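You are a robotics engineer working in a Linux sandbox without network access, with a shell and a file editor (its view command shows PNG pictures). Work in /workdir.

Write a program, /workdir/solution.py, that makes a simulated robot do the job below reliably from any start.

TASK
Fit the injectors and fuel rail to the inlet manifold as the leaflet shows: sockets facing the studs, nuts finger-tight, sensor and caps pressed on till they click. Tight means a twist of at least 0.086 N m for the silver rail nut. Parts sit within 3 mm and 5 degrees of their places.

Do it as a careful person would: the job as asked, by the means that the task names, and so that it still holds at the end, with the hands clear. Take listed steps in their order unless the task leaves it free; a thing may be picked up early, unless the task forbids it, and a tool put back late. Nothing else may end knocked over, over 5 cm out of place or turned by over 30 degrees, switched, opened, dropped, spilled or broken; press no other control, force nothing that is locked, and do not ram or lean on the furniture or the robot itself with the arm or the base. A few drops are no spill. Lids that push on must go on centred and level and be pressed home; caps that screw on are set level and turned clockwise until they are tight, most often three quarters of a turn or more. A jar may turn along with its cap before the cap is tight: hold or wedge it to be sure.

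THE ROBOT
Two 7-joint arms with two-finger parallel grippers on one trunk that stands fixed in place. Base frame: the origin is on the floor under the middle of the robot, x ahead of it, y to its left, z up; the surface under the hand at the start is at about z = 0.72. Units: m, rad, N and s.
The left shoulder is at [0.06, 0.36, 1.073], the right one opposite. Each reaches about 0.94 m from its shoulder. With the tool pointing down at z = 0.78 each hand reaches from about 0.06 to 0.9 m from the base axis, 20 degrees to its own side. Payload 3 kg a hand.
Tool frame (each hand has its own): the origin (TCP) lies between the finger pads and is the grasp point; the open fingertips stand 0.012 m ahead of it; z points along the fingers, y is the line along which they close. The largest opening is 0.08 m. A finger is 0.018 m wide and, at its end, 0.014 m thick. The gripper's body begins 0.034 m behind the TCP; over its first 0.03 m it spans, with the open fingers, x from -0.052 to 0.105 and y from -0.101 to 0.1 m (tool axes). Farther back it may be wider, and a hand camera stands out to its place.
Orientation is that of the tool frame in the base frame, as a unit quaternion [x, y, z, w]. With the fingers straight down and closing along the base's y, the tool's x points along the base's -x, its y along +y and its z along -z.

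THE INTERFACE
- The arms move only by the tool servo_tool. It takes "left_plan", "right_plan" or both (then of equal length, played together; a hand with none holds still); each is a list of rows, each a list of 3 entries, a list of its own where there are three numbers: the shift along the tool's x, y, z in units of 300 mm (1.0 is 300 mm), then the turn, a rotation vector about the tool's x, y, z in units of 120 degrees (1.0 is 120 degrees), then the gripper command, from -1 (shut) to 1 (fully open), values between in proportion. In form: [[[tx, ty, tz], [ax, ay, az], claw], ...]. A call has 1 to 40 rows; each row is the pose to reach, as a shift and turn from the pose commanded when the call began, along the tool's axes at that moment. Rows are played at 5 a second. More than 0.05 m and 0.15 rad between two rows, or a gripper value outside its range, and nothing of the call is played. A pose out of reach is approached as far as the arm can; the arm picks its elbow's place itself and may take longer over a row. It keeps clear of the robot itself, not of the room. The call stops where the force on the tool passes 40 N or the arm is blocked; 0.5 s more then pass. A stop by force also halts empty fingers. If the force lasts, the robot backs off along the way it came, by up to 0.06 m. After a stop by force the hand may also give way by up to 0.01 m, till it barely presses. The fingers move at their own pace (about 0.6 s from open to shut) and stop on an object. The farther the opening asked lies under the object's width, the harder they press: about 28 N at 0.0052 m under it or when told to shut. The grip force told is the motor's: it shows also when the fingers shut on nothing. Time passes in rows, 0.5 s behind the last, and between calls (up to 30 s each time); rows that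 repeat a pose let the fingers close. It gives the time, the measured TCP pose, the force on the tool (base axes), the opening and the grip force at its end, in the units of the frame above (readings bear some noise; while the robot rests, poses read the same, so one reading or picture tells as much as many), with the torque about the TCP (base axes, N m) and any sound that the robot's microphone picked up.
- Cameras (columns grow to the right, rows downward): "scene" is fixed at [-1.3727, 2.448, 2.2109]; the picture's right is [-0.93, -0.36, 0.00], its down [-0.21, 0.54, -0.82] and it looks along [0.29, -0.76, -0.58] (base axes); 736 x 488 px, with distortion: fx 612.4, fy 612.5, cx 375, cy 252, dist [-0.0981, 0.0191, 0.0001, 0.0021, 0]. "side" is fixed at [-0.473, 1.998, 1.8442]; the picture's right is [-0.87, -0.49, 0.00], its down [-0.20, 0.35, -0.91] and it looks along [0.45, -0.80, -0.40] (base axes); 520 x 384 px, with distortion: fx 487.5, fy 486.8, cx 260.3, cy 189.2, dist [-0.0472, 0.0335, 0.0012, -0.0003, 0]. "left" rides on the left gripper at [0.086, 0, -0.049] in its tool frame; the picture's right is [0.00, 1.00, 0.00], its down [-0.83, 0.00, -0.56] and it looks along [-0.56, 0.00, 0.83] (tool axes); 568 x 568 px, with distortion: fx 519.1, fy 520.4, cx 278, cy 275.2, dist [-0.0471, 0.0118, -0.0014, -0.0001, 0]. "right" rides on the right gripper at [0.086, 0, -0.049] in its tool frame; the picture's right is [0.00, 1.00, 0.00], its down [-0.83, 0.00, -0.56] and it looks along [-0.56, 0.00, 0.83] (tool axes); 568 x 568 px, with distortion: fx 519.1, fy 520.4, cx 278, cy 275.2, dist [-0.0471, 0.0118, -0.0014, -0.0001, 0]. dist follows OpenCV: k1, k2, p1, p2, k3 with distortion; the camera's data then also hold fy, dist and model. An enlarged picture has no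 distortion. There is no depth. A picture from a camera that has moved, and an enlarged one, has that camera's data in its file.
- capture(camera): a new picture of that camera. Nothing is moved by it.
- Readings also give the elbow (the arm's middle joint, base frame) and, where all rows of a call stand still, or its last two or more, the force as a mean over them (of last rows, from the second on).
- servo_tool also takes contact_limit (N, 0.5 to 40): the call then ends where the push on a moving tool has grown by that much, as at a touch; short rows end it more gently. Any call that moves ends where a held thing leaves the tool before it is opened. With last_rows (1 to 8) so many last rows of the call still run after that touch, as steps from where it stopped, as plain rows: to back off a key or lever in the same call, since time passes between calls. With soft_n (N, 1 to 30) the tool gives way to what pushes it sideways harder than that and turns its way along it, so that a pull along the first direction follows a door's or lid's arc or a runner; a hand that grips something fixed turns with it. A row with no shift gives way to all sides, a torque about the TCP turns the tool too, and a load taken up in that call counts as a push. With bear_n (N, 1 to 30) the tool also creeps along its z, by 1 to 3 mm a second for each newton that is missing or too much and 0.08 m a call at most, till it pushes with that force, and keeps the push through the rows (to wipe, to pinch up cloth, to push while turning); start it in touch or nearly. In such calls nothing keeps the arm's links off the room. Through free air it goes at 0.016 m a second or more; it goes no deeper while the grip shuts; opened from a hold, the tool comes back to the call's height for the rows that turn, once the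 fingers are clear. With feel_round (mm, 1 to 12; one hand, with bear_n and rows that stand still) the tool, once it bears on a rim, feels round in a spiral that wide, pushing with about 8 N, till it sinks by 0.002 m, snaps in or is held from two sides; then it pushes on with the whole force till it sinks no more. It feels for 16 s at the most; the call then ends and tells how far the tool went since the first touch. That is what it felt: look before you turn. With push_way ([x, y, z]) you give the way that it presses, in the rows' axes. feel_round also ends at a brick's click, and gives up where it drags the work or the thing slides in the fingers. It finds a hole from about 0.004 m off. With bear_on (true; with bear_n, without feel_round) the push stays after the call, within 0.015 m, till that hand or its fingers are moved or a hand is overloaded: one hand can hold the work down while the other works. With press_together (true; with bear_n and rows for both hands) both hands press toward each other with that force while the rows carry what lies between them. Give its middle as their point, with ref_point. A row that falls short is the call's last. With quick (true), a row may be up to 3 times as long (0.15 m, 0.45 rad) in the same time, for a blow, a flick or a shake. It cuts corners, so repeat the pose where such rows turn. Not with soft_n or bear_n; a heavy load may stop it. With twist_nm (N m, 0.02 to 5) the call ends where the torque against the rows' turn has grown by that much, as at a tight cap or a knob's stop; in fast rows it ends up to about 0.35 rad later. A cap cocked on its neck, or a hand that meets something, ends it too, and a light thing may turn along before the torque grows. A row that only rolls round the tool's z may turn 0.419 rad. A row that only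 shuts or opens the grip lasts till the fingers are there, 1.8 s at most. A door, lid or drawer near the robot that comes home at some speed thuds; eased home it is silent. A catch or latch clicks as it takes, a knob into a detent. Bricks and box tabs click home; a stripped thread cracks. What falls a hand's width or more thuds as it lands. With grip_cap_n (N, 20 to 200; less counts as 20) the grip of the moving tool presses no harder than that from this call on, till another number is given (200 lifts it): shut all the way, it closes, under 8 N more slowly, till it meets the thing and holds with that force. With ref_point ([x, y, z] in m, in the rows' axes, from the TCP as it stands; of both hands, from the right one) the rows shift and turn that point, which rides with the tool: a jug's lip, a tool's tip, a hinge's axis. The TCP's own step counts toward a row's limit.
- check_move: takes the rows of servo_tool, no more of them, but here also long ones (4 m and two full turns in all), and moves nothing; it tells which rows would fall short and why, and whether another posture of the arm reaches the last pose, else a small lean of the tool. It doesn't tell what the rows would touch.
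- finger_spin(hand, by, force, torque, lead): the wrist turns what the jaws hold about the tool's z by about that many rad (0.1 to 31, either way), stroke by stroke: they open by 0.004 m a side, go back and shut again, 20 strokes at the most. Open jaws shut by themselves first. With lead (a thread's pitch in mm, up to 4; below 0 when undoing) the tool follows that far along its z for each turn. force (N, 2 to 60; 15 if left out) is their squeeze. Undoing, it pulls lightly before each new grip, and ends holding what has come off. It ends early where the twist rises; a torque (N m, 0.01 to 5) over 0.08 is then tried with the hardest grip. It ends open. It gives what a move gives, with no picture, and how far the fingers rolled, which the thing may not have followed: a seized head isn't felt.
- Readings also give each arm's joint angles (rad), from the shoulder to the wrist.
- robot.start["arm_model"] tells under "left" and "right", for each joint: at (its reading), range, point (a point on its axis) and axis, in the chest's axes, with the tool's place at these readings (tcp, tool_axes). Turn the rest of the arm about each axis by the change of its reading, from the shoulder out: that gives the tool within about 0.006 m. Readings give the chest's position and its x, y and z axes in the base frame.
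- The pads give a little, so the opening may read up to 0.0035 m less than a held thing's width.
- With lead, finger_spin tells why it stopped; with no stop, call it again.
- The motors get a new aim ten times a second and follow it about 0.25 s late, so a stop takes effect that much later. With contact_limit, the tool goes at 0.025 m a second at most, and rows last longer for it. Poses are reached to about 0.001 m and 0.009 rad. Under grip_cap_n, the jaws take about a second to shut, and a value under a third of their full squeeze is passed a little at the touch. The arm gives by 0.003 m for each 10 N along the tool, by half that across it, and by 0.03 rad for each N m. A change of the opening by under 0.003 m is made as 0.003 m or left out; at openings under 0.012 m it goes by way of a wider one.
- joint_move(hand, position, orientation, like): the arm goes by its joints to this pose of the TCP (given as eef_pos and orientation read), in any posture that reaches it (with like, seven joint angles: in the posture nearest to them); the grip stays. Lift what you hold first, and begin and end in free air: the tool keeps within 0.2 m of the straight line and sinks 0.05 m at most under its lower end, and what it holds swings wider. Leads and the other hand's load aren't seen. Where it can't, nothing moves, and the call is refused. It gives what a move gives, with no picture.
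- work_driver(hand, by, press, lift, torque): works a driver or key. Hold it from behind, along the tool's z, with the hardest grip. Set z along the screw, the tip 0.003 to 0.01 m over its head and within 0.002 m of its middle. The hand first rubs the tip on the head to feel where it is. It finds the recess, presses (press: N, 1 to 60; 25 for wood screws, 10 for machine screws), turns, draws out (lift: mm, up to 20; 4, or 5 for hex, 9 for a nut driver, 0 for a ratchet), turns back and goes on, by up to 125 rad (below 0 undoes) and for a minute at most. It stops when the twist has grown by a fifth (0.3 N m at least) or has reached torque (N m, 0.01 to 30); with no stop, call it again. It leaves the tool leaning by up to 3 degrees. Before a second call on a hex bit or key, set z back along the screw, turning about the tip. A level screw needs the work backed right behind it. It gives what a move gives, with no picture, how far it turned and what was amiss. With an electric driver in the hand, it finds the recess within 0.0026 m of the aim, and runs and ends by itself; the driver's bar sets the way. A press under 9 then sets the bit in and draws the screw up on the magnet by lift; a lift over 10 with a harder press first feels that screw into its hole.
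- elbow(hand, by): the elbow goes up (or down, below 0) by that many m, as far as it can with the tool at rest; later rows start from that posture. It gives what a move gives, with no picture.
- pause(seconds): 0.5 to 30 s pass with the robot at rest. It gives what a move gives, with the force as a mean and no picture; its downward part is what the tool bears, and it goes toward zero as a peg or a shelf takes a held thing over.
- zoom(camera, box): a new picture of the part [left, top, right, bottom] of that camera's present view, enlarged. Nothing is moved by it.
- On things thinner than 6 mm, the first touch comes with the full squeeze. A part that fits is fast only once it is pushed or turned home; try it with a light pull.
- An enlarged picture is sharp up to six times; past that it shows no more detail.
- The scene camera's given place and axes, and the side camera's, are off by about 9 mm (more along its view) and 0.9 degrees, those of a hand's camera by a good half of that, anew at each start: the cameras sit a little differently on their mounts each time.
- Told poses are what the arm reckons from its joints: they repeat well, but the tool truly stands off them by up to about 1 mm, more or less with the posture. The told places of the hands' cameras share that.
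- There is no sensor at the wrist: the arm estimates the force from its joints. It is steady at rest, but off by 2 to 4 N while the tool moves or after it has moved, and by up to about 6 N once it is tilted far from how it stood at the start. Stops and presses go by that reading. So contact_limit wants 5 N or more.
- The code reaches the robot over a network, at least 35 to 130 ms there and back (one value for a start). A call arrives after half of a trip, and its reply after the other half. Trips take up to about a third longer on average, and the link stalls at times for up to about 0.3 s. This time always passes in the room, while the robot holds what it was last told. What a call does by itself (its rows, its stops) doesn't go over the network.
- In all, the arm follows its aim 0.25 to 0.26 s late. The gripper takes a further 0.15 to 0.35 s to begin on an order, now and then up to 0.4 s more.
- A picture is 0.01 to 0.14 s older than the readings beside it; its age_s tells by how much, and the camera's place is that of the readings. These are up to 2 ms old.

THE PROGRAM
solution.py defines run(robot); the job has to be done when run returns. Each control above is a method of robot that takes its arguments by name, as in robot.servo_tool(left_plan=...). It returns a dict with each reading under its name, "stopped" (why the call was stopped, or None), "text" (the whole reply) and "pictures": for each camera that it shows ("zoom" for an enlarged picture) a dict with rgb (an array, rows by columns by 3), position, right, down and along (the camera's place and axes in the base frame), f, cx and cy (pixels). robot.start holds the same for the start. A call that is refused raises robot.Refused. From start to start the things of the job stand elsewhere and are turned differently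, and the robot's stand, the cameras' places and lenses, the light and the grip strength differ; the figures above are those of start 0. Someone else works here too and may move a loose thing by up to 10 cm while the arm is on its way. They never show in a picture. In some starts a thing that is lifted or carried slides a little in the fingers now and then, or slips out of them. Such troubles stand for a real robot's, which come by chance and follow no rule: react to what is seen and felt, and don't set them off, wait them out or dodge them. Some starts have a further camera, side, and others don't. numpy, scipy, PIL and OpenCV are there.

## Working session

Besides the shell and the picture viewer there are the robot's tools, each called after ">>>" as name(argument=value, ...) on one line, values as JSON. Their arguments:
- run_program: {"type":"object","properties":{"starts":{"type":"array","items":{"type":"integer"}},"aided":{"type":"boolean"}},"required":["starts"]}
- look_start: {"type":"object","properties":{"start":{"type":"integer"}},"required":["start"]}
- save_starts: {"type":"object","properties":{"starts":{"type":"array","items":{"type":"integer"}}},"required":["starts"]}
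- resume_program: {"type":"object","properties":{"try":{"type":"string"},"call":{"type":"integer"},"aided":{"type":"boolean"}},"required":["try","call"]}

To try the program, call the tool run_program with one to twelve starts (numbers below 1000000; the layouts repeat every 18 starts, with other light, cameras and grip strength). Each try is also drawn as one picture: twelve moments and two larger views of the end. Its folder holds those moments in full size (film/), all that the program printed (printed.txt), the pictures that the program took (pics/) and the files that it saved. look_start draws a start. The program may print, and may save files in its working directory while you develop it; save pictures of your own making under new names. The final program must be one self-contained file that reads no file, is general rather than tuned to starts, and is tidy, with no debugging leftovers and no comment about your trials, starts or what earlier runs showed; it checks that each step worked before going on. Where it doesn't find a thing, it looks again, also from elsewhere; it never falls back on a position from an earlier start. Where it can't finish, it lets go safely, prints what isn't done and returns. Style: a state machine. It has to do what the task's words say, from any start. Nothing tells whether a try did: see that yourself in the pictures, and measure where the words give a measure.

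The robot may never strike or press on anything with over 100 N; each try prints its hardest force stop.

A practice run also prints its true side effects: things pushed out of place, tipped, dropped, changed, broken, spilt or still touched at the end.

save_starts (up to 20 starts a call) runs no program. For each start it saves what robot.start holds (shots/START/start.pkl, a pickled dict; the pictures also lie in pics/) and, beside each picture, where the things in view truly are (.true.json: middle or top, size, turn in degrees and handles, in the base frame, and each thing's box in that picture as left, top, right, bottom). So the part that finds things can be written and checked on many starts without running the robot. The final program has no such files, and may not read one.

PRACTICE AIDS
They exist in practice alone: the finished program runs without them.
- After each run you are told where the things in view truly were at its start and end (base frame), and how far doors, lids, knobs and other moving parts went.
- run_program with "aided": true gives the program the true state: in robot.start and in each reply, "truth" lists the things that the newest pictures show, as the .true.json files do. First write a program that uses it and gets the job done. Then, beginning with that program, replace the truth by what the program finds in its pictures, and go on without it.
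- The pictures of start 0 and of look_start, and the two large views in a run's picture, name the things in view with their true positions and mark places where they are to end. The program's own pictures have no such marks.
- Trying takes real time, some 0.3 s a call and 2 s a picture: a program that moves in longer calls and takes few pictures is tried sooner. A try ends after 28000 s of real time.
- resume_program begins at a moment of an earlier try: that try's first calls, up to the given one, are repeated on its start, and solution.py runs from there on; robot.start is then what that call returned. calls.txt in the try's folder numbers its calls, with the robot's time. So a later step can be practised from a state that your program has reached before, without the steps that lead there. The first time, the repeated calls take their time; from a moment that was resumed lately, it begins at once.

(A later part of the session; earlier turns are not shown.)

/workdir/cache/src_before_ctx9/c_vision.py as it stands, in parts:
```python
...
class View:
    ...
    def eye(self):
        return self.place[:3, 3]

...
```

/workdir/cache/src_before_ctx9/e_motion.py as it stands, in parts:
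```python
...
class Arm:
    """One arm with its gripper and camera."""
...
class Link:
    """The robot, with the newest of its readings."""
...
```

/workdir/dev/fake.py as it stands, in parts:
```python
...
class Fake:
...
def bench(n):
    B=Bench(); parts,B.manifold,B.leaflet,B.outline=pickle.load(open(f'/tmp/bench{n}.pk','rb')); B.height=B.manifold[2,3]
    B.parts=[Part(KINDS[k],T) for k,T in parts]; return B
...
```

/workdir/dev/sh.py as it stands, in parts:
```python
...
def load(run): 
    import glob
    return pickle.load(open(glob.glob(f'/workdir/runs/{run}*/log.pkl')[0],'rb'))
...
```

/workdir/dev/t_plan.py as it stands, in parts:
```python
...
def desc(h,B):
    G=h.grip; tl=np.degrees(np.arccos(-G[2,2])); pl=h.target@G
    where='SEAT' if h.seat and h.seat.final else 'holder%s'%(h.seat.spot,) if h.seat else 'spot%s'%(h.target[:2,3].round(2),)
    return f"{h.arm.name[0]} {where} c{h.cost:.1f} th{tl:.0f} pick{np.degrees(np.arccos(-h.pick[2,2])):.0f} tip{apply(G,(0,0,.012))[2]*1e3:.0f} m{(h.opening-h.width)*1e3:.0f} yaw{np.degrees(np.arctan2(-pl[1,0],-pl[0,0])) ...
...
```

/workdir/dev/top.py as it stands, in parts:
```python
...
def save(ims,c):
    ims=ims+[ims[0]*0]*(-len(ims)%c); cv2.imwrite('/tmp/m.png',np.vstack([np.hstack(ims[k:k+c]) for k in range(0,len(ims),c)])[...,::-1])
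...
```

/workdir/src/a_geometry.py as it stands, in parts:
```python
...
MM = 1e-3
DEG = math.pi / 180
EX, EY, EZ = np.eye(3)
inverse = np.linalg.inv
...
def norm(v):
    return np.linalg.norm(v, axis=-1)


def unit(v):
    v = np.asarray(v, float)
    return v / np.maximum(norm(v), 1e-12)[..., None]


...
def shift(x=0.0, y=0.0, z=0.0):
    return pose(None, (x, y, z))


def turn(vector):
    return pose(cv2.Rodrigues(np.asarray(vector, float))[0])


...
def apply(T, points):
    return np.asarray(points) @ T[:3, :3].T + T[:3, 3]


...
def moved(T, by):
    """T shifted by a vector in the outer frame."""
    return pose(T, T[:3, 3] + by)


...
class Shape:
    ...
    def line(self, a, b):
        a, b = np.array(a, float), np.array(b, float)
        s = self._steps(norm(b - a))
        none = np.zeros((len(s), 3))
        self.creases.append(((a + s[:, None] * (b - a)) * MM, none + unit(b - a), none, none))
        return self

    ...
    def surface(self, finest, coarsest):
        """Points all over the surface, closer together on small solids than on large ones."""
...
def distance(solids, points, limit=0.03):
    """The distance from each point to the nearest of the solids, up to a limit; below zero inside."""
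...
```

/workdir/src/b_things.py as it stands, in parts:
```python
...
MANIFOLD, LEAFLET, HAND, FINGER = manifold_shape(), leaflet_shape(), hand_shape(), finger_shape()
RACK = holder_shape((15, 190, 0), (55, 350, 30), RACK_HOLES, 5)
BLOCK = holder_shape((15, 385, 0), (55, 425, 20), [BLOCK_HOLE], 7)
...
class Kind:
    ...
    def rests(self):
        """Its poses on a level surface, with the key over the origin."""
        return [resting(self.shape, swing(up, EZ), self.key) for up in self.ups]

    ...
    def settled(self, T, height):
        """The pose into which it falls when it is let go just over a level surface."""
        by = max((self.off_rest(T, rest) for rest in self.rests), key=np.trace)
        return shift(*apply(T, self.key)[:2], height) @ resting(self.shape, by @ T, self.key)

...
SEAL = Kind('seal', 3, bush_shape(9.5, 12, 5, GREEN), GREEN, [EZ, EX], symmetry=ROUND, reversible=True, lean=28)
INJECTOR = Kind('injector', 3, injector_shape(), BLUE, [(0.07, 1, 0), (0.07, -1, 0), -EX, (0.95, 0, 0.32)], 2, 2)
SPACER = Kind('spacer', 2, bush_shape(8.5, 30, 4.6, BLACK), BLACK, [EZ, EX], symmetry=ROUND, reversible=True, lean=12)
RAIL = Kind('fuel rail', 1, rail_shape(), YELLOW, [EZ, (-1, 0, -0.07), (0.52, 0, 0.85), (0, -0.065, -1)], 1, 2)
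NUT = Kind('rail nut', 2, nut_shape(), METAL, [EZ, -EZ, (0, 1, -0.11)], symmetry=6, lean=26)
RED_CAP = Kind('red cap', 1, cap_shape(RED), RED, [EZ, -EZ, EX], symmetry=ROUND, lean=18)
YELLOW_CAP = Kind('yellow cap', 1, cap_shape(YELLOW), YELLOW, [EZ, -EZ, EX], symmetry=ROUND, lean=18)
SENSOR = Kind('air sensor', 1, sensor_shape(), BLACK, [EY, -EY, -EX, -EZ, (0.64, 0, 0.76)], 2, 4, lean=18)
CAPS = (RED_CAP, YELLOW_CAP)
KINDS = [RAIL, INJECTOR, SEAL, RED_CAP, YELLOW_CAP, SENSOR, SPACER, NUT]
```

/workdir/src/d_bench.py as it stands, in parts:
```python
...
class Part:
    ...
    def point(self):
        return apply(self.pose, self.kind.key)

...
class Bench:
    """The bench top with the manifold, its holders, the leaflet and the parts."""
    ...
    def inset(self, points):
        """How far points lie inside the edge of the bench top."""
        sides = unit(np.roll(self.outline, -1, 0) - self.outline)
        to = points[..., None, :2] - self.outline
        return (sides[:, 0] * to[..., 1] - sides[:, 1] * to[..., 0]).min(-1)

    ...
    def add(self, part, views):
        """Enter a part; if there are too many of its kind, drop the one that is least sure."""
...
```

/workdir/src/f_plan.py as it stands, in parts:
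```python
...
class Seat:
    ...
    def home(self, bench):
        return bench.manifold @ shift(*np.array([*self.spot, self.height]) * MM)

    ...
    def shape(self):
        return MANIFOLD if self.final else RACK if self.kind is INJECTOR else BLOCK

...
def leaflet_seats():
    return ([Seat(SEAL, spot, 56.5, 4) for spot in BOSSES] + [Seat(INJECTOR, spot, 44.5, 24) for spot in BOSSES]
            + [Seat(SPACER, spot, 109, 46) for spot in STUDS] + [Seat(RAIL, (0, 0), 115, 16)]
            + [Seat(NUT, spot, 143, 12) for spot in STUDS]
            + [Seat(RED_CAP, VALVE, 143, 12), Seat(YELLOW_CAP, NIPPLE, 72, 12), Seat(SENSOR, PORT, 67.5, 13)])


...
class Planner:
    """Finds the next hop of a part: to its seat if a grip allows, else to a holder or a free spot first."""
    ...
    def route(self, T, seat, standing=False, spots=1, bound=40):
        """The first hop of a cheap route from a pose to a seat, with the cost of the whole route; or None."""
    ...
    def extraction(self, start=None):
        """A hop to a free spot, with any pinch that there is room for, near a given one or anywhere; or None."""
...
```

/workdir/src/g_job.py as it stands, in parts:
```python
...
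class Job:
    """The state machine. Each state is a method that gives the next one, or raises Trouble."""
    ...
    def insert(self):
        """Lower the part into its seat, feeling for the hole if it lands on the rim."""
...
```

View /tmp/m.png

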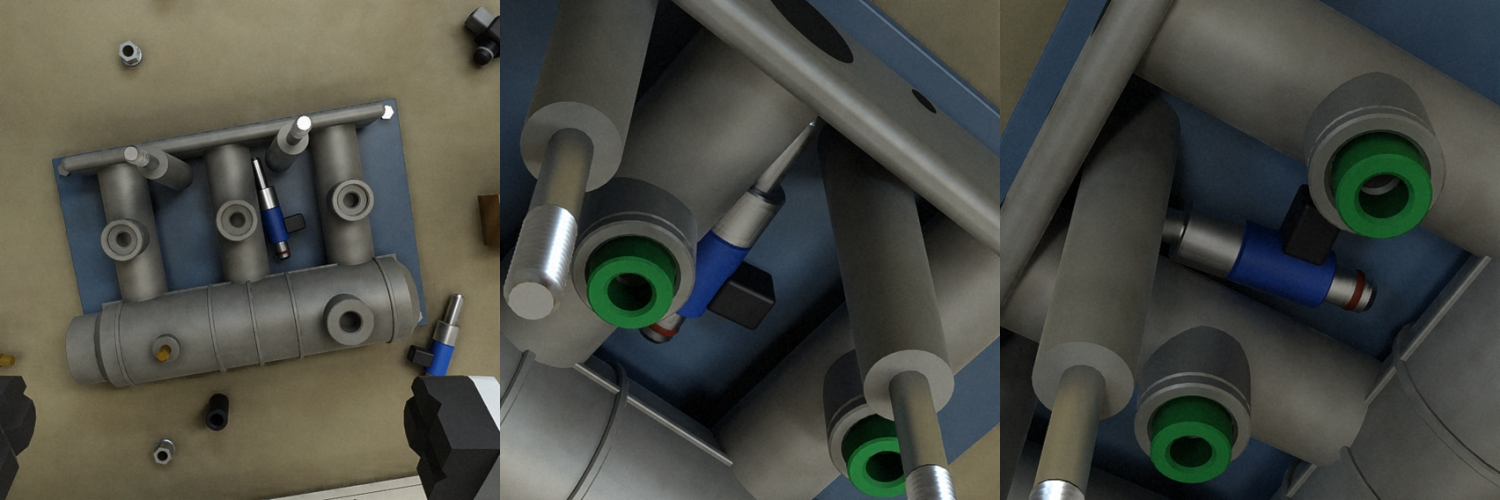

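```bash
cd /workdir && ls dev; cat dev/t_ext.py; echo ------; cat dev/t_plan.py; echo ------; cat dev/fake.py; echo -----; cat dev/lib.py; echo ----; cat dev/t_lie2.py
```

```text
base.py
cl.sh
col.py
d3.py
d4.py
d5.py
d_man.py
d_man2.py
d_parts.py
dims.py
e1.py
ed.py
endpics.py
fake.py
k1.py
lib.py
mk_hand.py
modes.py
mont.py
odd.sh
ortho.py
pics.py
rect.py
rs.py
scan_all.sh
seals.py
sh.py
t_cal.py
t_carry.py
t_class.py
t_crop.py
t_dbg.py
t_ext.py
t_hand.py
t_hard.py
t_inhand.py
t_lie.py
t_lie2.py
t_map.py
t_mapshow.py
t_plan.py
t_refit.py
t_rough.py
t_scan.py
t_sens.py
t_slips.py
t_var.py
t_verify.py
t_why.py
top.py
tr.sh
tri.py
x_drop.py
x_log.py
x_mech.py
x_probe.py
x_run.py
x_survey.py
from top import *
from t_plan import desc
for n,kind,at in ((11,INJECTOR,(25,55)),(9,INJECTOR,(26,161)),(5,INJECTOR,(232,341)),(12,SEAL,(123,56)),(0,INJECTOR,(-96,94)),(17,INJECTOR,(10,27))):
    link=Link(Fake(n)); B=bench(n); arms=[Arm(link,s) for s in ('left','right')]
    part=min(B.loose(kind),key=lambda p:norm(apply(inverse(B.manifold),p.point)[:2]*1e3-at))
    for seed in (0,):
        PL=Planner(B,arms,part,[np.eye(4)]*seed); t=time.time(); h=PL.extraction()
        if not h: print(n,None,time.time()-t); continue
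        T=h.pick; pc=pinches(T[None],apply(part.pose,kind.shape.surface(1.5*MM,2.5*MM)))[0]
        print(n,'%.0fs'%(time.time()-t),desc(h,B),'pinch',pc,'w%.1f'%(h.width*1e3),'tcp',h.grip[:3,3]*1e3,'y in part',h.grip[:3,1],'body %.1f fin %.1f'%(PL.room.body(T[None])[0]*1e3,PL.room.fingers(T[None],h.opening)[0]*1e3),'lift',unit(h.lift),'rest',h.target[2,:3])
------
from fake import *
def desc(h,B):
    G=h.grip; tl=np.degrees(np.arccos(-G[2,2])); pl=h.target@G
    where='SEAT' if h.seat and h.seat.final else 'holder%s'%(h.seat.spot,) if h.seat else 'spot%s'%(h.target[:2,3].round(2),)
    return f"{h.arm.name[0]} {where} c{h.cost:.1f} th{tl:.0f} pick{np.degrees(np.arccos(-h.pick[2,2])):.0f} tip{apply(G,(0,0,.012))[2]*1e3:.0f} m{(h.opening-h.width)*1e3:.0f} yaw{np.degrees(np.arctan2(-pl[1,0],-pl[0,0])):.0f}"
if __name__=='__main__':
  for k in KINDS:
    t=time.time(); g=grips_of(k); print(k.name,len(g.tools),round(time.time()-t,1),end='; ')
  print()
  for n in eval(sys.argv[1]):
    link=Link(Fake(n)); B=bench(n); arms=[Arm(link,s) for s in ('left','right')]
    print('== start',n,B.manifold[:2,3])
    for seat in leaflet_seats():
        t=time.time(); parts=B.loose(seat.kind)
        if not parts: print('  no',seat.kind.name); B.parts.append(Part(seat.kind,seat.home(B),fitted=True)); continue
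        part=min(parts,key=lambda p:norm(p.point-seat.home(B)[:3,3])); held=False; out=[]; at=apply(inverse(B.manifold),part.point)*1e3
        for i in range(4):
            h=Planner(B,arms,part).route(part.pose,seat,held)
            if h is None: out.append('NONE'); break
            out.append(desc(h,B)); part.pose=h.target; held=bool(h.seat)
            if h.seat and h.seat.final: break
        part.pose=seat.home(B); part.fitted=True
        if len(sys.argv)<3 or 'NONE' in out or len(out)>1+(seat.kind in (INJECTOR,SENSOR)) or float(out[0].split(' c')[1].split()[0])>(10 if seat.kind in (INJECTOR,SENSOR) else 5):
            print(f'  {seat.kind.name[:8]:8} {at.round()} {time.time()-t:.1f}s',' | '.join(out))
------
from lib import *
class Fake:
    class Refused(Exception): pass
    def __init__(s,n): s.start=pickle.load(open(f'/workdir/shots/{n}/start.pkl','rb'))
def bench(n):
    B=Bench(); parts,B.manifold,B.leaflet,B.outline=pickle.load(open(f'/tmp/bench{n}.pk','rb')); B.height=B.manifold[2,3]
    B.parts=[Part(KINDS[k],T) for k,T in parts]; return B
if __name__=='__main__':
    link=Link(Fake(0)); B=bench(0)
    for n in ('left','right'):
        arm=Arm(link,n); arm.camera=Camera(NOM)
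        for s,h in ((35,-65),(5,-10),(45,0),(35,65)):
            t=time.time(); T=arm.viewpoint(apply(B.manifold,(0.01,0,0.06)),(0.3,0.38,0.46),s*DEG,h*DEG,B); t1=time.time()
            q,c=arm.chain.solve(T[None]); room=Room(B); t2=time.time()
            p=next(arm.ways(T,q[0],B)); t3=time.time(); ok=arm.has_room(p,room,None,.08); t4=time.time(); qq=arm.chain.follow(arm.joints,p)
            print(n,T[:3,3],(T@NOM)[:3,2],q[0],c,len(p),ok,None if qq is None else (qq[-1],arm.chain.strain(qq[-1:])),np.diff([t,t1,t2,t3,t4,time.time()]))
-----
import sys,glob,pickle,time,json; sys.path.insert(0,'/workdir/dev')
from sh import load,grid
exec(compile(''.join(open(f).read() for f in sorted(glob.glob('/workdir/src/*.py'))),'/workdir/solution.py','exec'))
np.set_printoptions(precision=2,suppress=True,linewidth=170)
NOM=pose(np.array([[0,1,0],[-0.8266,0,-0.5628],[-0.5628,0,0.8266]]).T,(0.086,0,-0.0485))
def told(P):
    U,_,V=np.linalg.svd(np.array([P['right'],P['down'],P['along']]).T); return pose(U@V,P['position'])
def mkview(P,cams):
    P=dict(P)
    if 'dist' in P:
        K=np.array([[P['f'],0,P['cx']],[0,P['fy'],P['cy']],[0,0,1]]); K2=np.array([[504.9,0,277.7],[0,504.9,274.2],[0,0,1]])
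        P['rgb']=cv2.undistort(P['rgb'],K,np.array(P['dist']),None,K2); P.update(f=504.9,cx=277.7,cy=274.2)
    v=View(P,cams[P['arm']],pose(told(P)@inverse(NOM),P['pose'][0]),P['width']); v.truth=P.get('truth'); v.arm=P['arm']; v.tag=P['tag']; v.P=P; return v
def survey(s):
    cams={n:Camera(NOM.copy()) for n in ('left','right')}
    return [mkview(P,cams) for P in pickle.load(open(sorted(glob.glob(f'/workdir/runs/0[01][901]_start{s}/log.pkl'))[-1],'rb'))]
def overlay(view,things,size=568,col=(255,0,255)):
    im=cv2.resize(view.rgb.clip(0,255).astype(np.uint8),(size,size))
    for shape,T in things:
        e=edge_terms(view,shape,T,[],1e-4)
        if e is None: continue
        for u,v in (view.project(e[0])[0]+.5)*size/568-.5: cv2.circle(im,(int(u*8),int(v*8)),2,col,-1,cv2.LINE_AA,3)
    return im
----
from fake import *
from t_plan import desc
# a lying part with the noise of a refit on its pose: is there still a route?
seats=leaflet_seats(); rng=np.random.default_rng(int(sys.argv[2]))
for kind in KINDS:
  if kind.name not in sys.argv[1]: continue
  for j,rest in enumerate(kind.rests):
    if kind.symmetry>1 and abs(rest[2,2])>0.9 and (j==0 or kind.reversible): continue
    out=[]; t=time.time()
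    for rep in range(int(sys.argv[3])):
        n=rng.integers(17); link=Link(Fake(n)); arms=[Arm(link,s) for s in ('left','right')]
        B=bench(n)
        for seat in seats:
            ps=B.loose(seat.kind)
            if seat.kind is kind:
                if ps: B.parts.remove(ps[0])
                break
            if ps: ps[0].pose=seat.home(B); ps[0].fitted=True
        spot=Planner(B,arms,Part(kind,shift(0.5,rng.uniform(-.3,.3),B.height))).free_spots()[0]
        T=turn(EZ*rng.uniform(0,6.3))@rest
        if kind is NUT and j==2: T=T@turn(EZ*rng.uniform(-10,10)*DEG); T=turn(rng.normal(size=3)*2*DEG)@T
        T=shift(*spot)@shift(z=rng.normal()*0.4*MM)@resting(kind.shape,T,kind.key)
        part=Part(kind,T); B.parts.append(part); PL=Planner(B,arms,part); h=PL.route(part.pose,seat,False); tag=''
        if h is None: h=PL.route(part.pose,seat,False,2); tag='2:'
        out.append('NONE' if h is None else tag+'%.0f'%h.cost)
    print(kind.name,j,'%.0fs'%(time.time()-t),' '.join(out),flush=True)
```

```bash
cd /workdir && cat > /tmp/a.py <<'EOF'
import sys; sys.path.insert(0,'/workdir/dev')
from fake import *
import os
print([os.path.exists(f'/tmp/bench{n}.pk') for n in range(18)])
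import matplotlib
EOF
./py /tmp/a.py 2>&1 | tail -3; cat > /tmp/a.py <<'EOF'
import sys; sys.path.insert(0,'/workdir/dev')
from fake import *
im=np.full((1000,1500,3),255,np.uint8)
def px(p): return (int(750-p[1]*1000),int(700-p[0]*1000-0))
col={'seal':(0,160,0),'injector':(255,0,0),'spacer':(0,0,0),'fuel rail':(0,150,200),'rail nut':(150,150,150),'red cap':(0,0,255),'yellow cap':(0,220,220),'air sensor':(200,0,200)}
for n in range(18):
    B=bench(n); M=inverse(B.manifold)
    print(n,(B.manifold[:2,3]*1e3).round(),'leaf',(apply(M,B.leaflet[:3,3])[:2]*1e3).round(), np.degrees(np.arctan2(B.leaflet[1,0],B.leaflet[0,0])).round(),'outline',(B.outline.min(0)*1e3).round(),(B.outline.max(0)*1e3).round(),len(B.parts))
    for p in B.parts:
        T=M@p.pose
        hull=cv2.convexHull(np.array([px(q) for q in apply(T,p.kind.shape.corners)]))
        cv2.polylines(im,[hull],True,col[p.kind.name],1,cv2.LINE_AA)
        cv2.putText(im,str(n),px(apply(T,p.kind.shape.middle)),0,.35,col[p.kind.name],1,cv2.LINE_AA)
    cv2.polylines(im,[cv2.convexHull(np.array([px(q) for q in apply(M@B.leaflet,LEAFLET.corners)]))],True,(200,200,200),1)
for s in (MANIFOLD,RACK,BLOCK): cv2.polylines(im,[cv2.convexHull(np.array([px(q) for q in s.corners]))],True,(0,0,0),2)
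cv2.imwrite('/tmp/m.png',im[300:1000])
EOF
./py /tmp/a.py
```

```text
  File "/tmp/a.py", line 5, in <module>
    import matplotlib
ModuleNotFoundError: No module named 'matplotlib'
0 [628. 131.] leaf [215. 110.] 4.0 outline [ 301. -475.] [1101.  727.] 14
1 [578. -20.] leaf [234.  56.] 2.0 outline [ 247. -624.] [1045.  570.] 14
2 [678.  81.] leaf [248. -53.] 5.0 outline [ 349. -516.] [1119.  679.] 14
3 [578.  81.] leaf [225. -85.] -0.0 outline [ 252. -521.] [1049.  679.] 14
4 [578. 180.] leaf [215. -11.] 12.0 outline [ 241. -429.] [1051.  776.] 14
5 [678. -20.] leaf [190.  29.] 1.0 outline [ 352. -619.] [1104.  576.] 14
6 [628.  81.] leaf [182. 137.] -14.0 outline [ 297. -524.] [1104.  675.] 14
7 [628.  30.] leaf [190. -68.] 3.0 outline [ 297. -573.] [1090.  634.] 14
8 [578.  80.] leaf [202. -57.] 2.0 outline [ 249. -513.] [1053.  681.] 14
9 [628. -70.] leaf [230. -72.] -8.0 outline [ 296. -669.] [1095.  537.] 14
10 [578.  30.] leaf [226. 106.] 9.0 outline [ 243. -570.] [1046.  634.] 14
11 [578. 131.] leaf [201.   3.] 6.0 outline [ 246. -471.] [1044.  722.] 13
12 [629. 130.] leaf [ 178. -104.] 5.0 outline [ 293. -467.] [1103.  734.] 14
13 [578. 130.] leaf [172. 121.] -3.0 outline [ 248. -471.] [1035.  721.] 14
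14 [628. 130.] leaf [188.  39.] -2.0 outline [ 300. -465.] [1101.  732.] 14
15 [ 628. -169.] leaf [243.   9.] 0.0 outline [ 299. -741.] [1083.  438.] 14
16 [628.  80.] leaf [162.  95.] 2.0 outline [ 299. -522.] [1085.  678.] 14
17 [578. -20.] leaf [238. -68.] -0.0 outline [ 248. -623.] [1048.  582.] 14
```

View /tmp/m.png

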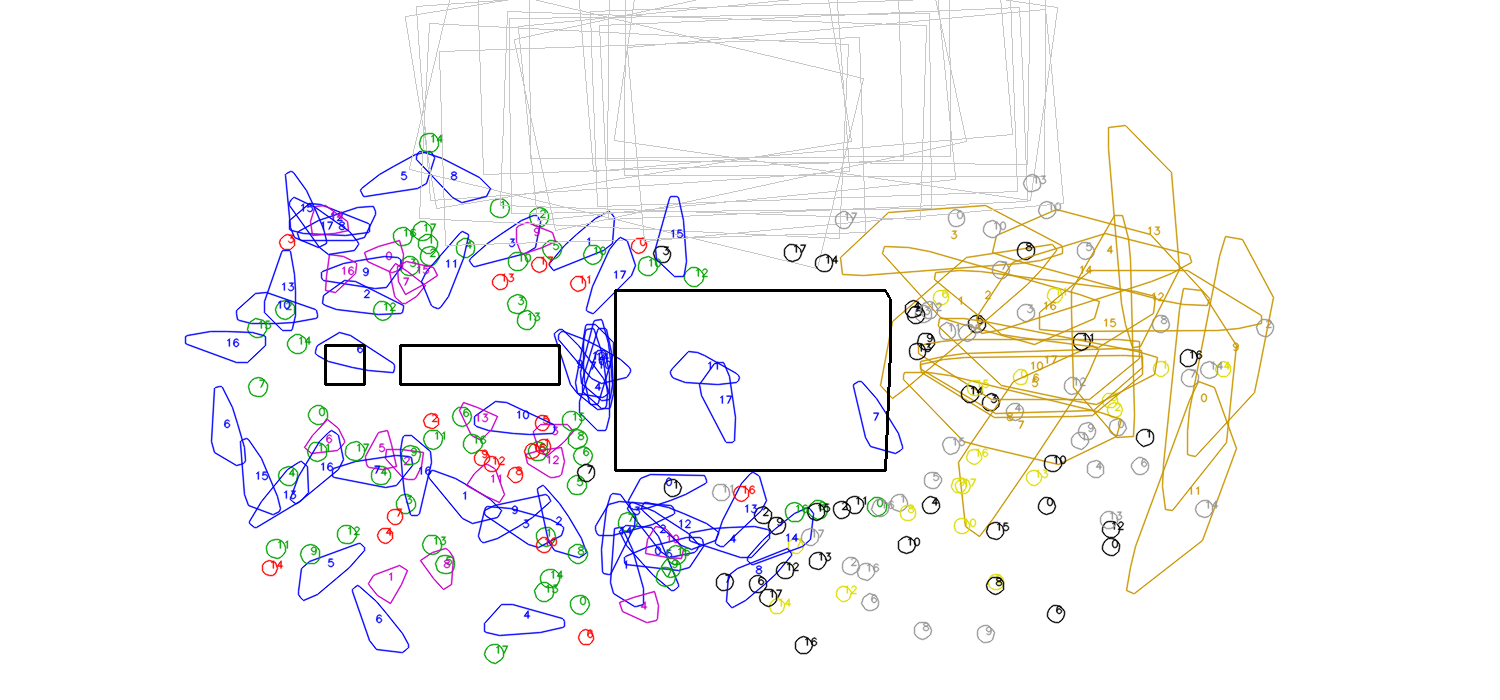

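```bash
cd /workdir && cat > /tmp/a.py <<'EOF'
import sys; sys.path.insert(0,'/workdir/dev')
from fake import *
from collections import defaultdict
S=defaultdict(list)
for n in range(18):
    B=bench(n)
    for p in B.parts:
        sk=apply(p.pose,p.kind.shape.skin); c=apply(p.pose,p.kind.shape.middle)
        o=[s for q in B.parts if q is not p for s in q.solids]
        S[p.kind.name].append((distance(B.fixture,sk,0.3).min()*1e3,distance(B.card,sk,0.3).min()*1e3,distance(o,sk,0.3).min()*1e3,c[0]*1e3,c[1]*1e3,norm(c[:2])*1e3,B.inset(c)*1e3,
            min(norm(c[:2]-(0.06,0.36)),norm(c[:2]-(0.06,-0.36)))*1e3))
for k,v in S.items():
    v=np.sort(np.array(v),0).round().astype(int); print(k)
    for name,col in zip('fix card other x y r inset shoulder'.split(),v.T): print('   ',name,col[:7],col[-4:])
EOF
./py /tmp/a.py; cat src/a_geometry.py | grep -n "^def \|^class \|    def "
```

```text
injector
    fix [-10  -3  -1   0   0   2   2] [148 157 158 201]
    card [ 39  42  71  77  87  97 108] [300 300 300 300]
    other [17 17 23 29 31 32 33] [133 136 168 186]
    x [360 405 405 409 436 451 464] [798 808 818 897]
    y [-92 -90  11  65  74  96 104] [597 600 604 608]
    r [412 423 479 485 496 504 524] [910 912 956 977]
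    inset [ 65  74 101 110 111 120 124] [365 366 367 374]
    shoulder [303 358 394 408 428 431 434] [762 771 780 838]
fuel rail
    fix [ 2 15 21 28 32 34 35] [232 262 278 300]
    card [ 37  76  83 100 102 104 119] [216 270 300 300]
    other [27 38 44 47 48 51 53] [ 93  97 100 114]
    x [485 558 600 609 616 627 646] [740 743 756 780]
    y [-552 -522 -319 -314 -307 -301 -270] [-177 -177 -154 -119]
    r [574 585 645 658 677 691 704] [789 795 873 874]
    inset [112 155 162 170 197 205 250] [321 321 331 372]
    shoulder [428 530 554 558 560 569 607] [690 714 721 749]
yellow cap
    fix [41 44 68 69 72 82 83] [218 222 265 300]
    card [120 145 225 226 242 260 285] [300 300 300 300]
    other [37 40 41 43 47 51 55] [100 103 104 123]
    x [422 435 452 465 482 493 496] [652 669 684 731]
    y [-431 -394 -294 -284 -279 -279 -266] [-78 -16  36 103]
    r [434 437 472 482 488 523 545] [727 739 746 751]
    inset [122 131 142 144 184 192 208] [296 297 335 362]
    shoulder [431 444 446 451 486 490 494] [614 631 651 715]
seal
    fix [ 4 14 15 19 22 22 23] [162 170 193 210]
    card [25 27 30 33 56 61 62] [300 300 300 300]
    other [26 26 28 29 33 33 37] [152 157 189 227]
    x [324 386 422 423 428 433 441] [821 828 861 884]
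    y [-95   4   9   9  11  35 114] [563 583 604 642]
    r [399 460 465 469 478 483 492] [909 914 942 993]
    inset [ 72 104 111 114 117 121 133] [333 334 362 366]
    shoulder [292 327 367 379 384 390 413] [762 789 804 829]
red cap
    fix [16 29 30 31 37 54 56] [125 144 163 184]
    card [ 52  52  60 117 203 250 263] [300 300 300 300]
    other [23 25 28 29 33 40 42] [108 110 164 209]
    x [391 433 443 459 502 510 531] [696 713 735 781]
    y [ 49  89 187 188 191 199 236] [399 544 545 610]
    r [461 493 542 563 580 593 603] [768 793 818 914]
    inset [ 89 120 133 190 192 211 233] [311 335 339 344]
    shoulder [350 393 425 445 451 470 502] [637 674 700 731]
air sensor
    fix [18 34 40 41 48 51 51] [121 164 181 300]
    card [ 50  91 111 146 154 182 194] [300 300 300 300]
    other [25 28 43 45 56 58 60] [100 151 152 253]
    x [236 368 398 410 435 495 544] [756 767 792 807]
    y [-341  114  147  165  279  289  334] [489 496 505 552]
    r [414 450 468 525 563 611 630] [833 898 913 977]
    inset [-11 121 149 156 168 181 189] [273 291 301 304]
    shoulder [177 316 338 351 436 448 490] [720 723 762 771]
spacer
    fix [10 15 18 18 19 20 26] [225 230 252 290]
    card [ 38  51  71  82  98 116 129] [300 300 300 300]
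    other [27 38 40 41 41 43 44] [133 153 154 156]
    x [381 383 393 414 417 433 444] [728 754 763 765]
    y [-415 -414 -358 -273 -246 -246 -235] [ 73  94 169 194]
    r [383 383 422 426 449 450 452] [760 767 785 794]
    inset [ 82 117 131 142 145 148 163] [333 334 376 378]
    shoulder [379 385 440 440 441 453 459] [704 724 729 767]
rail nut
    fix [14 26 27 30 32 40 50] [294 300 300 300]
    card [ 49  58  86 109 128 130 142] [300 300 300 300]
    other [38 40 40 41 41 41 44] [122 135 155 155]
    x [348 394 426 441 456 458 475] [769 795 810 827]
    y [-434 -410 -407 -387 -370 -355 -350] [-40 -36 -20 159]
    r [360 428 449 458 499 504 511] [813 814 868 900]
    inset [ 82  95  98 128 135 140 156] [325 342 380 394]
    shoulder [339 392 419 457 462 471 472] [741 764 768 802]
27:def norm(v):
31:def unit(v):
36:def batched(function, *arrays, size=200):
41:def pose(rotation=None, place=(0, 0, 0)):
49:def shift(x=0.0, y=0.0, z=0.0):
53:def turn(vector):
57:def nudge(x):
62:def apply(T, points):
66:def spread_out(poses, points):
71:def moved(T, by):
76:def rotation_vector(T):
80:def gap(A, B):
85:def between(A, B, share):
89:def angle(a, b):
93:def swing(a, b):
99:def frame_about(axis):
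106:def jittered(poses, length, arc, random):
114:def spins(count, over=2 * math.pi):
118:def lattice(reach, step):
126:class Shape:
129:    def __init__(self, spacing=1.0):
135:    def ring(self, base, axis, radius, height, facing=0, sunk=0.0):
145:    def line(self, a, b):
152:    def lathe(self, base, axis, profile, colour=None, rings=(), edges=True):
169:    def box(self, low, high, colour=None, fillet=0.0, edges=True, at=np.eye(4)):
185:    def _steps(self, length):
189:    def _side(self, a, b, r0, r1, bounds=np.zeros((2, 3))):
195:    def corners(self):
199:    def middle(self):
203:    def radius(self):
207:    def skin(self):
210:    def surface(self, finest, coarsest):
224:    def edges(self, eye):
243:    def placed(self, T):
247:def hidden(solids, eye, points, slack=0.25 * MM):
277:def distance(solids, points, limit=0.03):
```

```bash
cd /workdir && cat > dev/t_gen.py <<'EOF'
from fake import *
from t_plan import desc
# fresh layouts like the 18 known ones: does the planner get every part home?
BS=[bench(n) for n in range(18)]
GROUP={k:0 if k in (SEAL,INJECTOR,SENSOR,RED_CAP) else 1 if k is not RAIL else 2 for k in KINDS}
POOL={g:np.array([apply(inverse(B.manifold)@p.pose,p.kind.shape.middle)[:2] for B in BS for p in B.parts if GROUP[p.kind]==g and B.inset(p.point)>0.03]) for g in range(3)}
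FIX={INJECTOR:0.5,RAIL:2,SEAL:4}
def layout(seed):
    rng=np.random.default_rng(seed); B=Bench()
    B.manifold=shift(rng.choice([.578,.628,.678]),rng.choice([-.17,-.12,-.07,-.02,-.02,.03,.03,.08,.08,.08,.13,.13,.13,.18,.23]),0.7195); B.height=0.72
    B.outline=apply(B.manifold,np.array([(-.33,-.6,0),(.47,-.6,0),(.47,.6,0),(-.33,.6,0)]))[:,:2]
    B.leaflet=B.manifold@shift(rng.uniform(.16,.25),rng.uniform(-.11,.14))@turn(EZ*rng.uniform(-14,14)*DEG)
    for kind in KINDS:
        for _ in range(kind.count):
            while True:
                xy=rng.choice(POOL[GROUP[kind]])+rng.normal(size=2)*0.035
                rest=kind.rests[rng.integers(kind.usual)]
                T=turn(EZ*rng.uniform(0,6.3))@rest; T=moved(T,-apply(T,kind.shape.middle)*(1,1,0))
                T=shift(*(B.manifold[:2,3]+xy),B.height)@T; sk=apply(T,kind.shape.skin); c=apply(T,kind.shape.middle)
                if (distance(B.fixture,sk).min()>FIX.get(kind,10)*MM and distance(B.card,sk).min()>25*MM and B.inset(c)>0.06 and 0.36<norm(c[:2])<1.0
                    and min(norm(c[:2]-(0.06,0.36)),norm(c[:2]-(0.06,-0.36)))<0.85 and (not B.parts or distance([s for q in B.parts for s in q.solids],sk).min()>17*MM)): break
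            B.parts.append(Part(kind,T))
    return B
def simulate(B,verbose=False):
    job=Job(Fake(0)); job.bench=B; notes=[]; hops=0
    state=job.choose
    for step in range(150):
        name=state.__name__
        if name=='finish': return True,hops,notes
        if name=='review': job.review_due=False; state=job.choose
        elif name=='inspect': job.hemmed.inspected=True; state=job.choose
        elif name=='search': return False,hops,notes
        elif name=='approach':
            h=job.hop; hops+=1; job.arm=h.arm; at=(apply(inverse(B.manifold),h.part.point)*1e3).round()
            if verbose or h.rough or h.cost>22: notes.append(f"{'ROUGH ' if h.rough else ''}{h.part.kind.name} {at[:2]} {desc(h,B)}")
            h.part.pose=h.target if h.seat else h.part.kind.settled(h.target,B.height); h.part.standing=h.seat is not None; h.part.inspected=False
            if h.seat and h.seat.final: job.seat.part=h.part; h.part.fitted=True
            state=job.choose
        elif name=='extract':
            p=job.hemmed; state=state()
            if state.__name__=='choose': notes.append(f"NONE {p.kind.name} {(apply(inverse(B.manifold),p.point)*1e3).round()[:2]} base {p.point[:2]}")
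        else: state=state()
    return False,hops,notes
if __name__=='__main__':
    import builtins; say=print; builtins.print=lambda *a,**k:None
    for seed in eval(sys.argv[1]):
        t=time.time(); ok,hops,notes=simulate(layout(seed))
        say(seed,'ok' if ok else 'FAIL',hops,'%.0fs'%(time.time()-t),' | '.join(notes),flush=True)
EOF
cat py; (timeout 560 ./py dev/t_gen.py "range(0,40)" > /tmp/g0.txt 2>&1 &  timeout 560 ./py dev/t_gen.py "range(100,140)" > /tmp/g1.txt 2>&1; wait); cut -c1-420 /tmp/g0.txt /tmp/g1.txt
```

```text
#!/bin/sh
PYTHONPATH=/workdir/dev:$PYTHONPATH exec python3 "$@"
0 ok 19 39s 
1 ok 20 56s ROUGH rail nut [169. -75.] l spot[ 0.48 -0.15] c1.5 th10 pick10 tip8 m14 yaw1
2 ok 21 63s ROUGH seal [126.  91.] l spot[ 0.54 -0.06] c1.4 th8 pick8 tip8 m14 yaw10
3 ok 19 58s ROUGH spacer [145.   7.] r spot[ 0.48 -0.03] c0.6 th6 pick6 tip15 m14 yaw-82
4 ok 19 24s 
5 ok 19 43s ROUGH air sensor [110. 180.] l spot[ 0.55 -0.13] c0.5 th92 pick2 tip18 m14 yaw-6
6 ok 19 48s 
7 ok 20 30s 
8 ok 20 52s ROUGH air sensor [184. 223.] l spot[0.47 0.01] c0.5 th89 pick17 tip14 m14 yaw47
9 ok 18 24s 
10 ok 21 50s 
11 ok 18 29s 
100 ok 18 29s 
101 ok 18 27s 
102 ok 19 46s ROUGH air sensor [157. 194.] l spot[ 0.42 -0.02] c0.4 th90 pick1 tip14 m14 yaw-0
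103 ok 20 57s ROUGH seal [201. 161.] l spot[0.51 0.42] c3.1 th33 pick33 tip10 m14 yaw-100
104 ok 19 34s 
105 ok 20 86s ROUGH injector [ 72. 176.] l spot[ 0.35 -0.12] c0.8 th86 pick7 tip61 m14 yaw-9
106 ok 20 38s 
107 ok 20 55s 
108 ok 20 54s 
109 ok 19 53s ROUGH air sensor [175.  93.] l spot[ 0.43 -0.01] c0.7 th99 pick10 tip20 m14 yaw-24
110 ok 18 18s 
111 ok 18 25s 
112 ok 19 29s 
```

```bash
cd /workdir && (nohup ./py dev/t_gen.py "range(200,300)" > /tmp/g2.txt 2>&1 &) ; sed -n 186,297p src/a_geometry.py
```

```text
        count = max(2, round(length / self.spacing))
        return (np.arange(count) + 0.5) / count

    def _side(self, a, b, r0, r1, bounds=np.zeros((2, 3))):
        s = self._steps(norm(b - a))
        self.sides.append(((a + s[:, None] * (b - a)) * MM, (r0 + s * (r1 - r0)) * MM,
                           np.tile(unit(b - a), (len(s), 1)), np.tile(bounds, (len(s), 1, 1))))

    @cached_property
    def corners(self):
        return np.vstack([solid.corners for solid in self.solids])

    @cached_property
    def middle(self):
        return (self.corners.min(0) + self.corners.max(0)) / 2

    @cached_property
    def radius(self):
        return norm(self.corners - self.middle).max()

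    @cached_property
    def skin(self):
        return self.surface(4 * MM, 16 * MM)

    def surface(self, finest, coarsest):
        """Points all over the surface, closer together on small solids than on large ones."""
        points = []
        for centre, half, radii, _, _ in self.solids:
            step = np.clip(np.median(half) / 2.2, finest, coarsest)
            axes = [np.linspace(-h, h, max(2, round(2 * h / step) + 1)) for h in half]
            grid = np.stack(np.meshgrid(*axes), -1).reshape(-1, 3)
            grid = grid[(np.abs(grid) > half - 1e-9).any(1)]
            if radii is not None:
                out = np.abs(grid[:, :2]).max(1) / half[0] * np.interp(grid[:, 2], (-half[2], half[2]), radii)
                grid[:, :2] = unit(grid[:, :2]) * out[:, None]
            points.append(apply(centre, grid))
        return np.vstack(points)

    def edges(self, eye):
        """The edge points that face an eye, their tangents, and the points to test for being hidden."""
        found = []
        if self.creases:
            p, tangent, normal, lift = (np.concatenate(column) for column in zip(*self.creases))
            found.append((p, tangent, p + lift, ((eye - p) * normal).sum(1) >= 0))
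        if self.sides:
            p, radius, axis, bounds = (np.concatenate(column) for column in zip(*self.sides))
            out = eye - p
            out -= axis * (out * axis).sum(1, keepdims=True)
            lean = np.minimum(radius / np.maximum(norm(out), 1e-9), 1)[:, None]
            for sign in (-1, 1):
                normal = lean * unit(out) + sign * np.sqrt(1 - lean ** 2) * np.cross(axis, unit(out))
                rim = p + radius[:, None] * normal
                facing = (np.einsum('nij,nj->ni', bounds, normal) >= 0).all(1) & (lean[:, 0] < 0.7)
                found.append((rim, axis, rim, facing))
        points, tangents, probes, facing = (np.concatenate(column) for column in zip(*found))
        return points[facing], tangents[facing], probes[facing]

    def placed(self, T):
        return [solid._replace(centre=T @ solid.centre, corners=apply(T, solid.corners)) for solid in self.solids]


def hidden(solids, eye, points, slack=0.25 * MM):
    """Which points lie behind one of the solids, seen from the eye."""
    result = np.zeros(len(points), bool)
    if not len(points):
        return result
    middle = points.mean(0)
    sight, spread = middle - eye, norm(points - middle).max()
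    for centre, half, radii, _, _ in solids:
        share = np.clip((centre[:3, 3] - eye) @ sight / (sight @ sight), 0, 1)
        if norm(eye + share * sight - centre[:3, 3]) > spread + norm(half):
            continue
        back = inverse(centre)
        start = apply(back, points)
        way = apply(back, eye) - start
        way[np.abs(way) < 1e-9] = 1e-9
        size = np.maximum(half - slack, 0.5 * half)
        t0, t1 = (-size - start) / way, (size - start) / way
        near, far = np.minimum(t0, t1), np.maximum(t0, t1)
        if radii is None:
            near, far = near.max(1), far.min(1)
        else:
            a = (way[:, :2] ** 2).sum(1)
            b = -(start[:, :2] * way[:, :2]).sum(1) / a
            reach = b * b - ((start[:, :2] ** 2).sum(1) - (min(radii) - slack) ** 2) / a
            root = np.sqrt(np.maximum(reach, 0))
            near, far = np.maximum(near[:, 2], b - root), np.minimum(far[:, 2], b + root)
        result |= np.maximum(near, 0) < np.minimum(far, 1)
    return result


def distance(solids, points, limit=0.03):
    """The distance from each point to the nearest of the solids, up to a limit; below zero inside."""
    columns = np.ascontiguousarray(np.reshape(points, (-1, 3)).T)
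    best = np.full(columns.shape[1], limit)
    least, most = columns.min(1, initial=np.inf), columns.max(1, initial=-np.inf)
    for centre, half, radii, _, corners in solids:
        low, high = corners.min(0) - limit, corners.max(0) + limit
        if (low > most).any() or (high < least).any():
            continue
        near = np.flatnonzero((columns[2] < high[2]) & (columns[0] > low[0]) & (columns[0] < high[0])
                              & (columns[1] > low[1]) & (columns[1] < high[1]))
        if not len(near):
            continue
        x, y, z = np.abs(centre[:3, :3].T @ (columns[:, near] - centre[:3, 3:]))
        out = np.array([x - half[0], y - half[1], z - half[2]] if radii is None
                       else [np.hypot(x, y) - half[0], z - half[2]])
        signed = np.sqrt((np.maximum(out, 0) ** 2).sum(0)) + np.minimum(out.max(0), 0)
        best[near] = np.minimum(best[near], signed)
    return best.reshape(np.shape(points)[:-1])
```

```bash
cd /workdir && cat > dev/drops.py <<'EOF'
from fake import *
from scipy.ndimage import map_coordinates
import os
# many bodies dropped at once on the fixture (manifold frame), with penalty contacts and friction
LOW=np.array([-0.16,-0.22,-0.01]); STEP=1.5*MM
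def grid():
    if os.path.exists('/tmp/sdf.npy'): return np.load('/tmp/sdf.npy')
    ax=[np.arange(l,h,STEP) for l,h in zip(LOW,(0.2,0.5,0.2))]; sol=MANIFOLD.solids+RACK.solids+BLOCK.solids
    G=np.array([np.minimum(distance(sol,p:=np.stack(np.meshgrid([x],*ax[1:],indexing='ij'),-1)[0],0.01),p[...,2]) for x in ax[0]],np.float32)
    np.save('/tmp/sdf.npy',G); return G
G=grid()
def sdf(p): return map_coordinates(G,((p-LOW)/STEP).reshape(-1,3).T,order=1,mode='nearest').reshape(p.shape[:-1])
def drop(kind,T,com,mu=0.5,steps=2500,dt=2e-4):
    P=kind.shape.surface(3*MM,4*MM); P=P[distance(kind.shape.solids,P)>-0.3*MM]-com
    I=np.eye(3)*(P**2).sum(1).mean()-P.T@P/len(P); I*=0.8; Ii=np.linalg.inv(I)
    R=T[:,:3,:3].copy(); x=T[:,:3,3]+R@com; v=np.zeros_like(x); w=np.zeros_like(x); n=len(x)
    for s in range(steps):
        if s%25==0:
            b,j=np.nonzero(sdf(x[:,None]+P@R.transpose(0,2,1))<2.5*MM+0.006*norm(v)[:,None])
        r=np.einsum('nij,nj->ni',R[b],P[j]); p=x[b]+r; d=sdf(p); k=d<0; r,p,d,bb=r[k],p[k],d[k],b[k]
        F=np.tile([0,0,-9.81],(n,1))-3*v; M=np.zeros((n,3))
        if len(d):
            nr=unit(np.stack([sdf(p+e*0.4*MM)-sdf(p-e*0.4*MM) for e in np.eye(3)],1)+1e-12); u=v[bb]+np.cross(w[bb],r); un=(u*nr).sum(1); ut=u-un[:,None]*nr
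            c=np.bincount(bb,minlength=n)[bb]
            fn=np.maximum(-d*1.5e5-250*un,0)/c
            f=fn[:,None]*nr-ut*np.minimum(mu*fn/(norm(ut)+1e-9),700/c)[:,None]
            np.add.at(F,bb,f); np.add.at(M,bb,np.cross(r,f))
        v+=F*dt; w+=np.einsum('nij,jk,nlk,nl->ni',R,Ii,R,M)*dt-6*w*dt; x+=v*dt; R=Rotation.from_rotvec(w*dt).as_matrix()@R
    out=np.tile(np.eye(4),(n,1,1)); out[:,:3,:3]=R; out[:,:3,3]=x-R@com
    return out,norm(v),norm(w)
if __name__=='__main__':
    kind=INJECTOR; rng=np.random.default_rng(0); Ts=[]
    while len(Ts)<120:
        T=turn(EZ*rng.uniform(0,6.3))@kind.rests[rng.integers(2)]; T=moved(T,-apply(T,kind.shape.middle)*(1,1,0))
        T=shift(rng.uniform(-.07,.11),rng.uniform(-.135,.135))@T
        while sdf(apply(T,kind.shape.skin)).min()<1*MM: T=moved(T,2*MM*EZ)
        Ts.append(T)
    t=time.time(); out,v,w=drop(kind,np.array(Ts),np.array([-1,0,46])*MM,steps=6000)
    print(time.time()-t,np.percentile(v,[50,90,100]),np.percentile(w,[50,90,100]))
    pickle.dump(out,open('/tmp/drops.pk','wb'))
    im=np.full((900,1300,3),255,np.uint8)
    def px(p): return (int(650-p[1]*3000),int(500-p[0]*3000))
    for s in MANIFOLD.solids: cv2.polylines(im,[cv2.convexHull(np.array([px(q) for q in s.corners]))],True,(190,190,190),1)
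    for k,T in enumerate(out):
        a,b=apply(T,(0,0,0)),apply(T,(0,0,.08)); z=max(a[2],b[2]); col=(0,0,255) if z<0.022 else (0,160,0) if z<0.04 else (255,0,0)
        cv2.line(im,px(a),px(b),col,1,cv2.LINE_AA); cv2.putText(im,str(k),px(b),0,.4,col,1,cv2.LINE_AA)
    cv2.imwrite('/tmp/m.png',im)
EOF
./py dev/drops.py
```

```text
31.19697904586792 [0.   0.01 0.19] [0.04 0.34 6.99]
```

View /tmp/m.png

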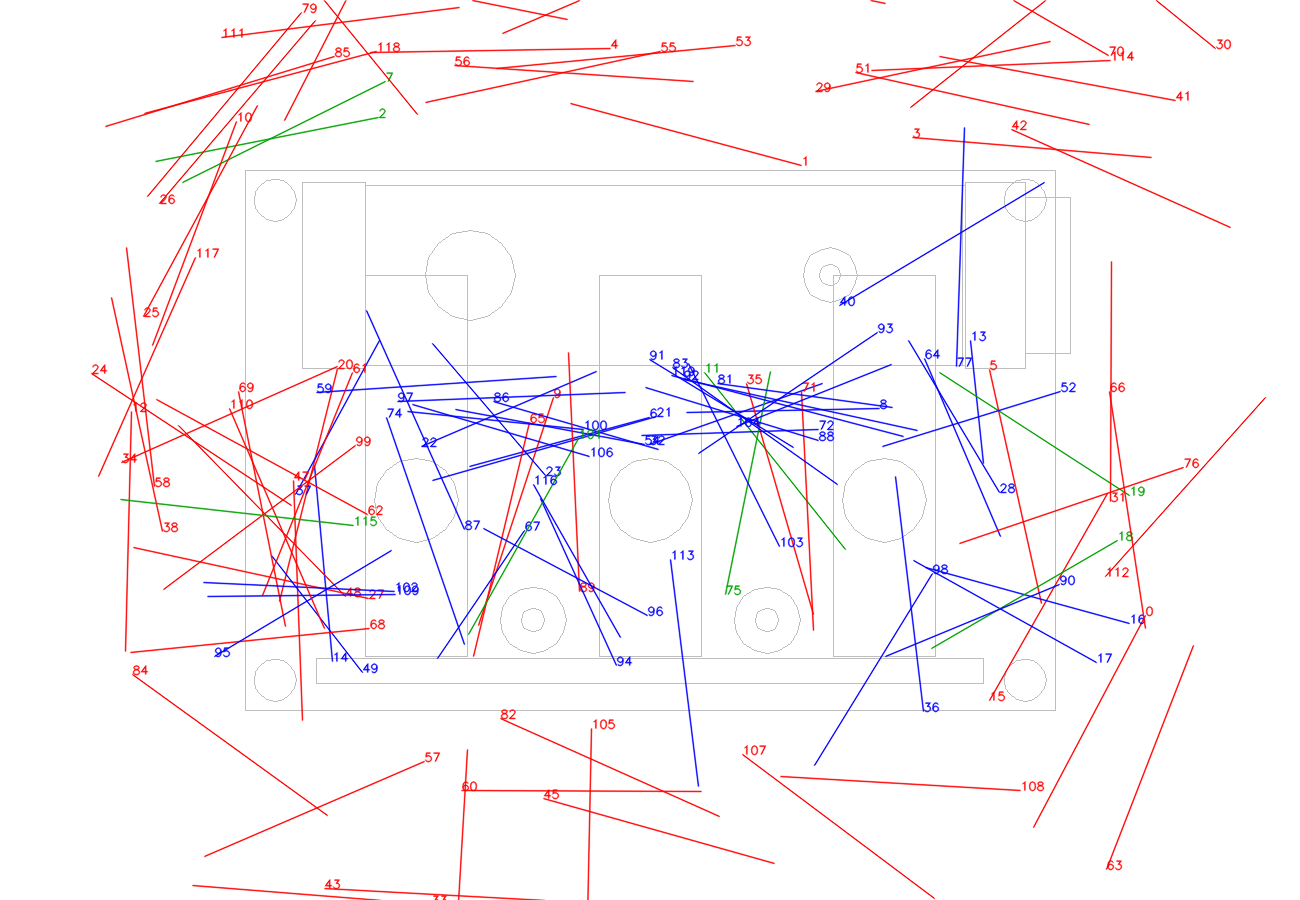

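```bash
cd /workdir && cat > dev/t_drops.py <<'EOF'
from fake import *
from t_plan import desc
D=pickle.load(open('/tmp/drops.pk','rb')); seats=leaflet_seats()
def setup(k,seals=True):
    n=(1,3,6,7,2)[k%5]; link=Link(Fake(n)); arms=[Arm(link,s) for s in ('left','right')]; B=bench(n)
    B.leaflet=B.manifold@shift(0.22)
    B.parts=[Part(SEAL,s.home(B),fitted=True) for s in seats[:3] if seals]; part=Part(INJECTOR,B.manifold@D[k]); B.parts.append(part)
    return B,arms,part
if __name__=='__main__':
  for k in eval(sys.argv[1]):
    B,arms,part=setup(k); t=time.time()
    if distance(B.fixture,apply(part.pose,INJECTOR.shape.skin)).min()>10*MM or distance(B.card,apply(part.pose,INJECTOR.shape.skin)).min()<10*MM: continue
    PL=Planner(B,arms,part); h=PL.route(part.pose,seats[3],False); tag='r'
    for part.refusals in range(3):
        if h is None: h=PL.extraction(); tag='x%d'%part.refusals
    a,b=(apply(D[k],p)*1e3 for p in ((0,0,0),(0,0,.08)))
    print(k,'NONE %s %s'%(a.round(),b.round()) if h is None else '%s:%.0f'%(tag,h.cost),flush=True,end='; ')
EOF
timeout 570 ./py dev/t_drops.py "range(0,60)"; echo; grep -c . /tmp/g2.txt; grep -E "FAIL|NONE" /tmp/g2.txt
```

```text
0 r:17; 1 r:15; 2 x0:1; 3 r:16; 5 x0:2; 6 x0:4; 7 x0:1; 8 x0:2; 9 NONE [-42.  57.  14.] [34. 32. 14.]; 10 r:14; 11 x0:6; 12 r:16; 13 r:7; 14 x0:2; 15 r:14; 16 r:13; 17 x0:1; 18 r:16; 19 r:19; 20 r:22; 21 x0:2; 22 x0:1; 23 x0:3; 24 x0:1; 25 r:15; 26 r:14; 27 r:15; 28 x0:3; 31 r:14; 32 x0:1; 34 r:17; 35 NONE [-38. -54.  14.] [ 39. -32.  14.]; 36 r:7; 37 x0:4; 38 x0:1; 40 r:8; 42 r:14; 47 r:15; 48 r:18; 49 r:9; 52 x0:5; 54 x0:5; 57 r:13; 58 x0:1; 59 x0:1; 
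13
204 FAIL 14 84s NONE rail nut [172. -33.] base [0.85 0.05] | NONE rail nut [172. -33.] base [0.85 0.05] | NONE rail nut [172. -33.] base [0.85 0.05]
```

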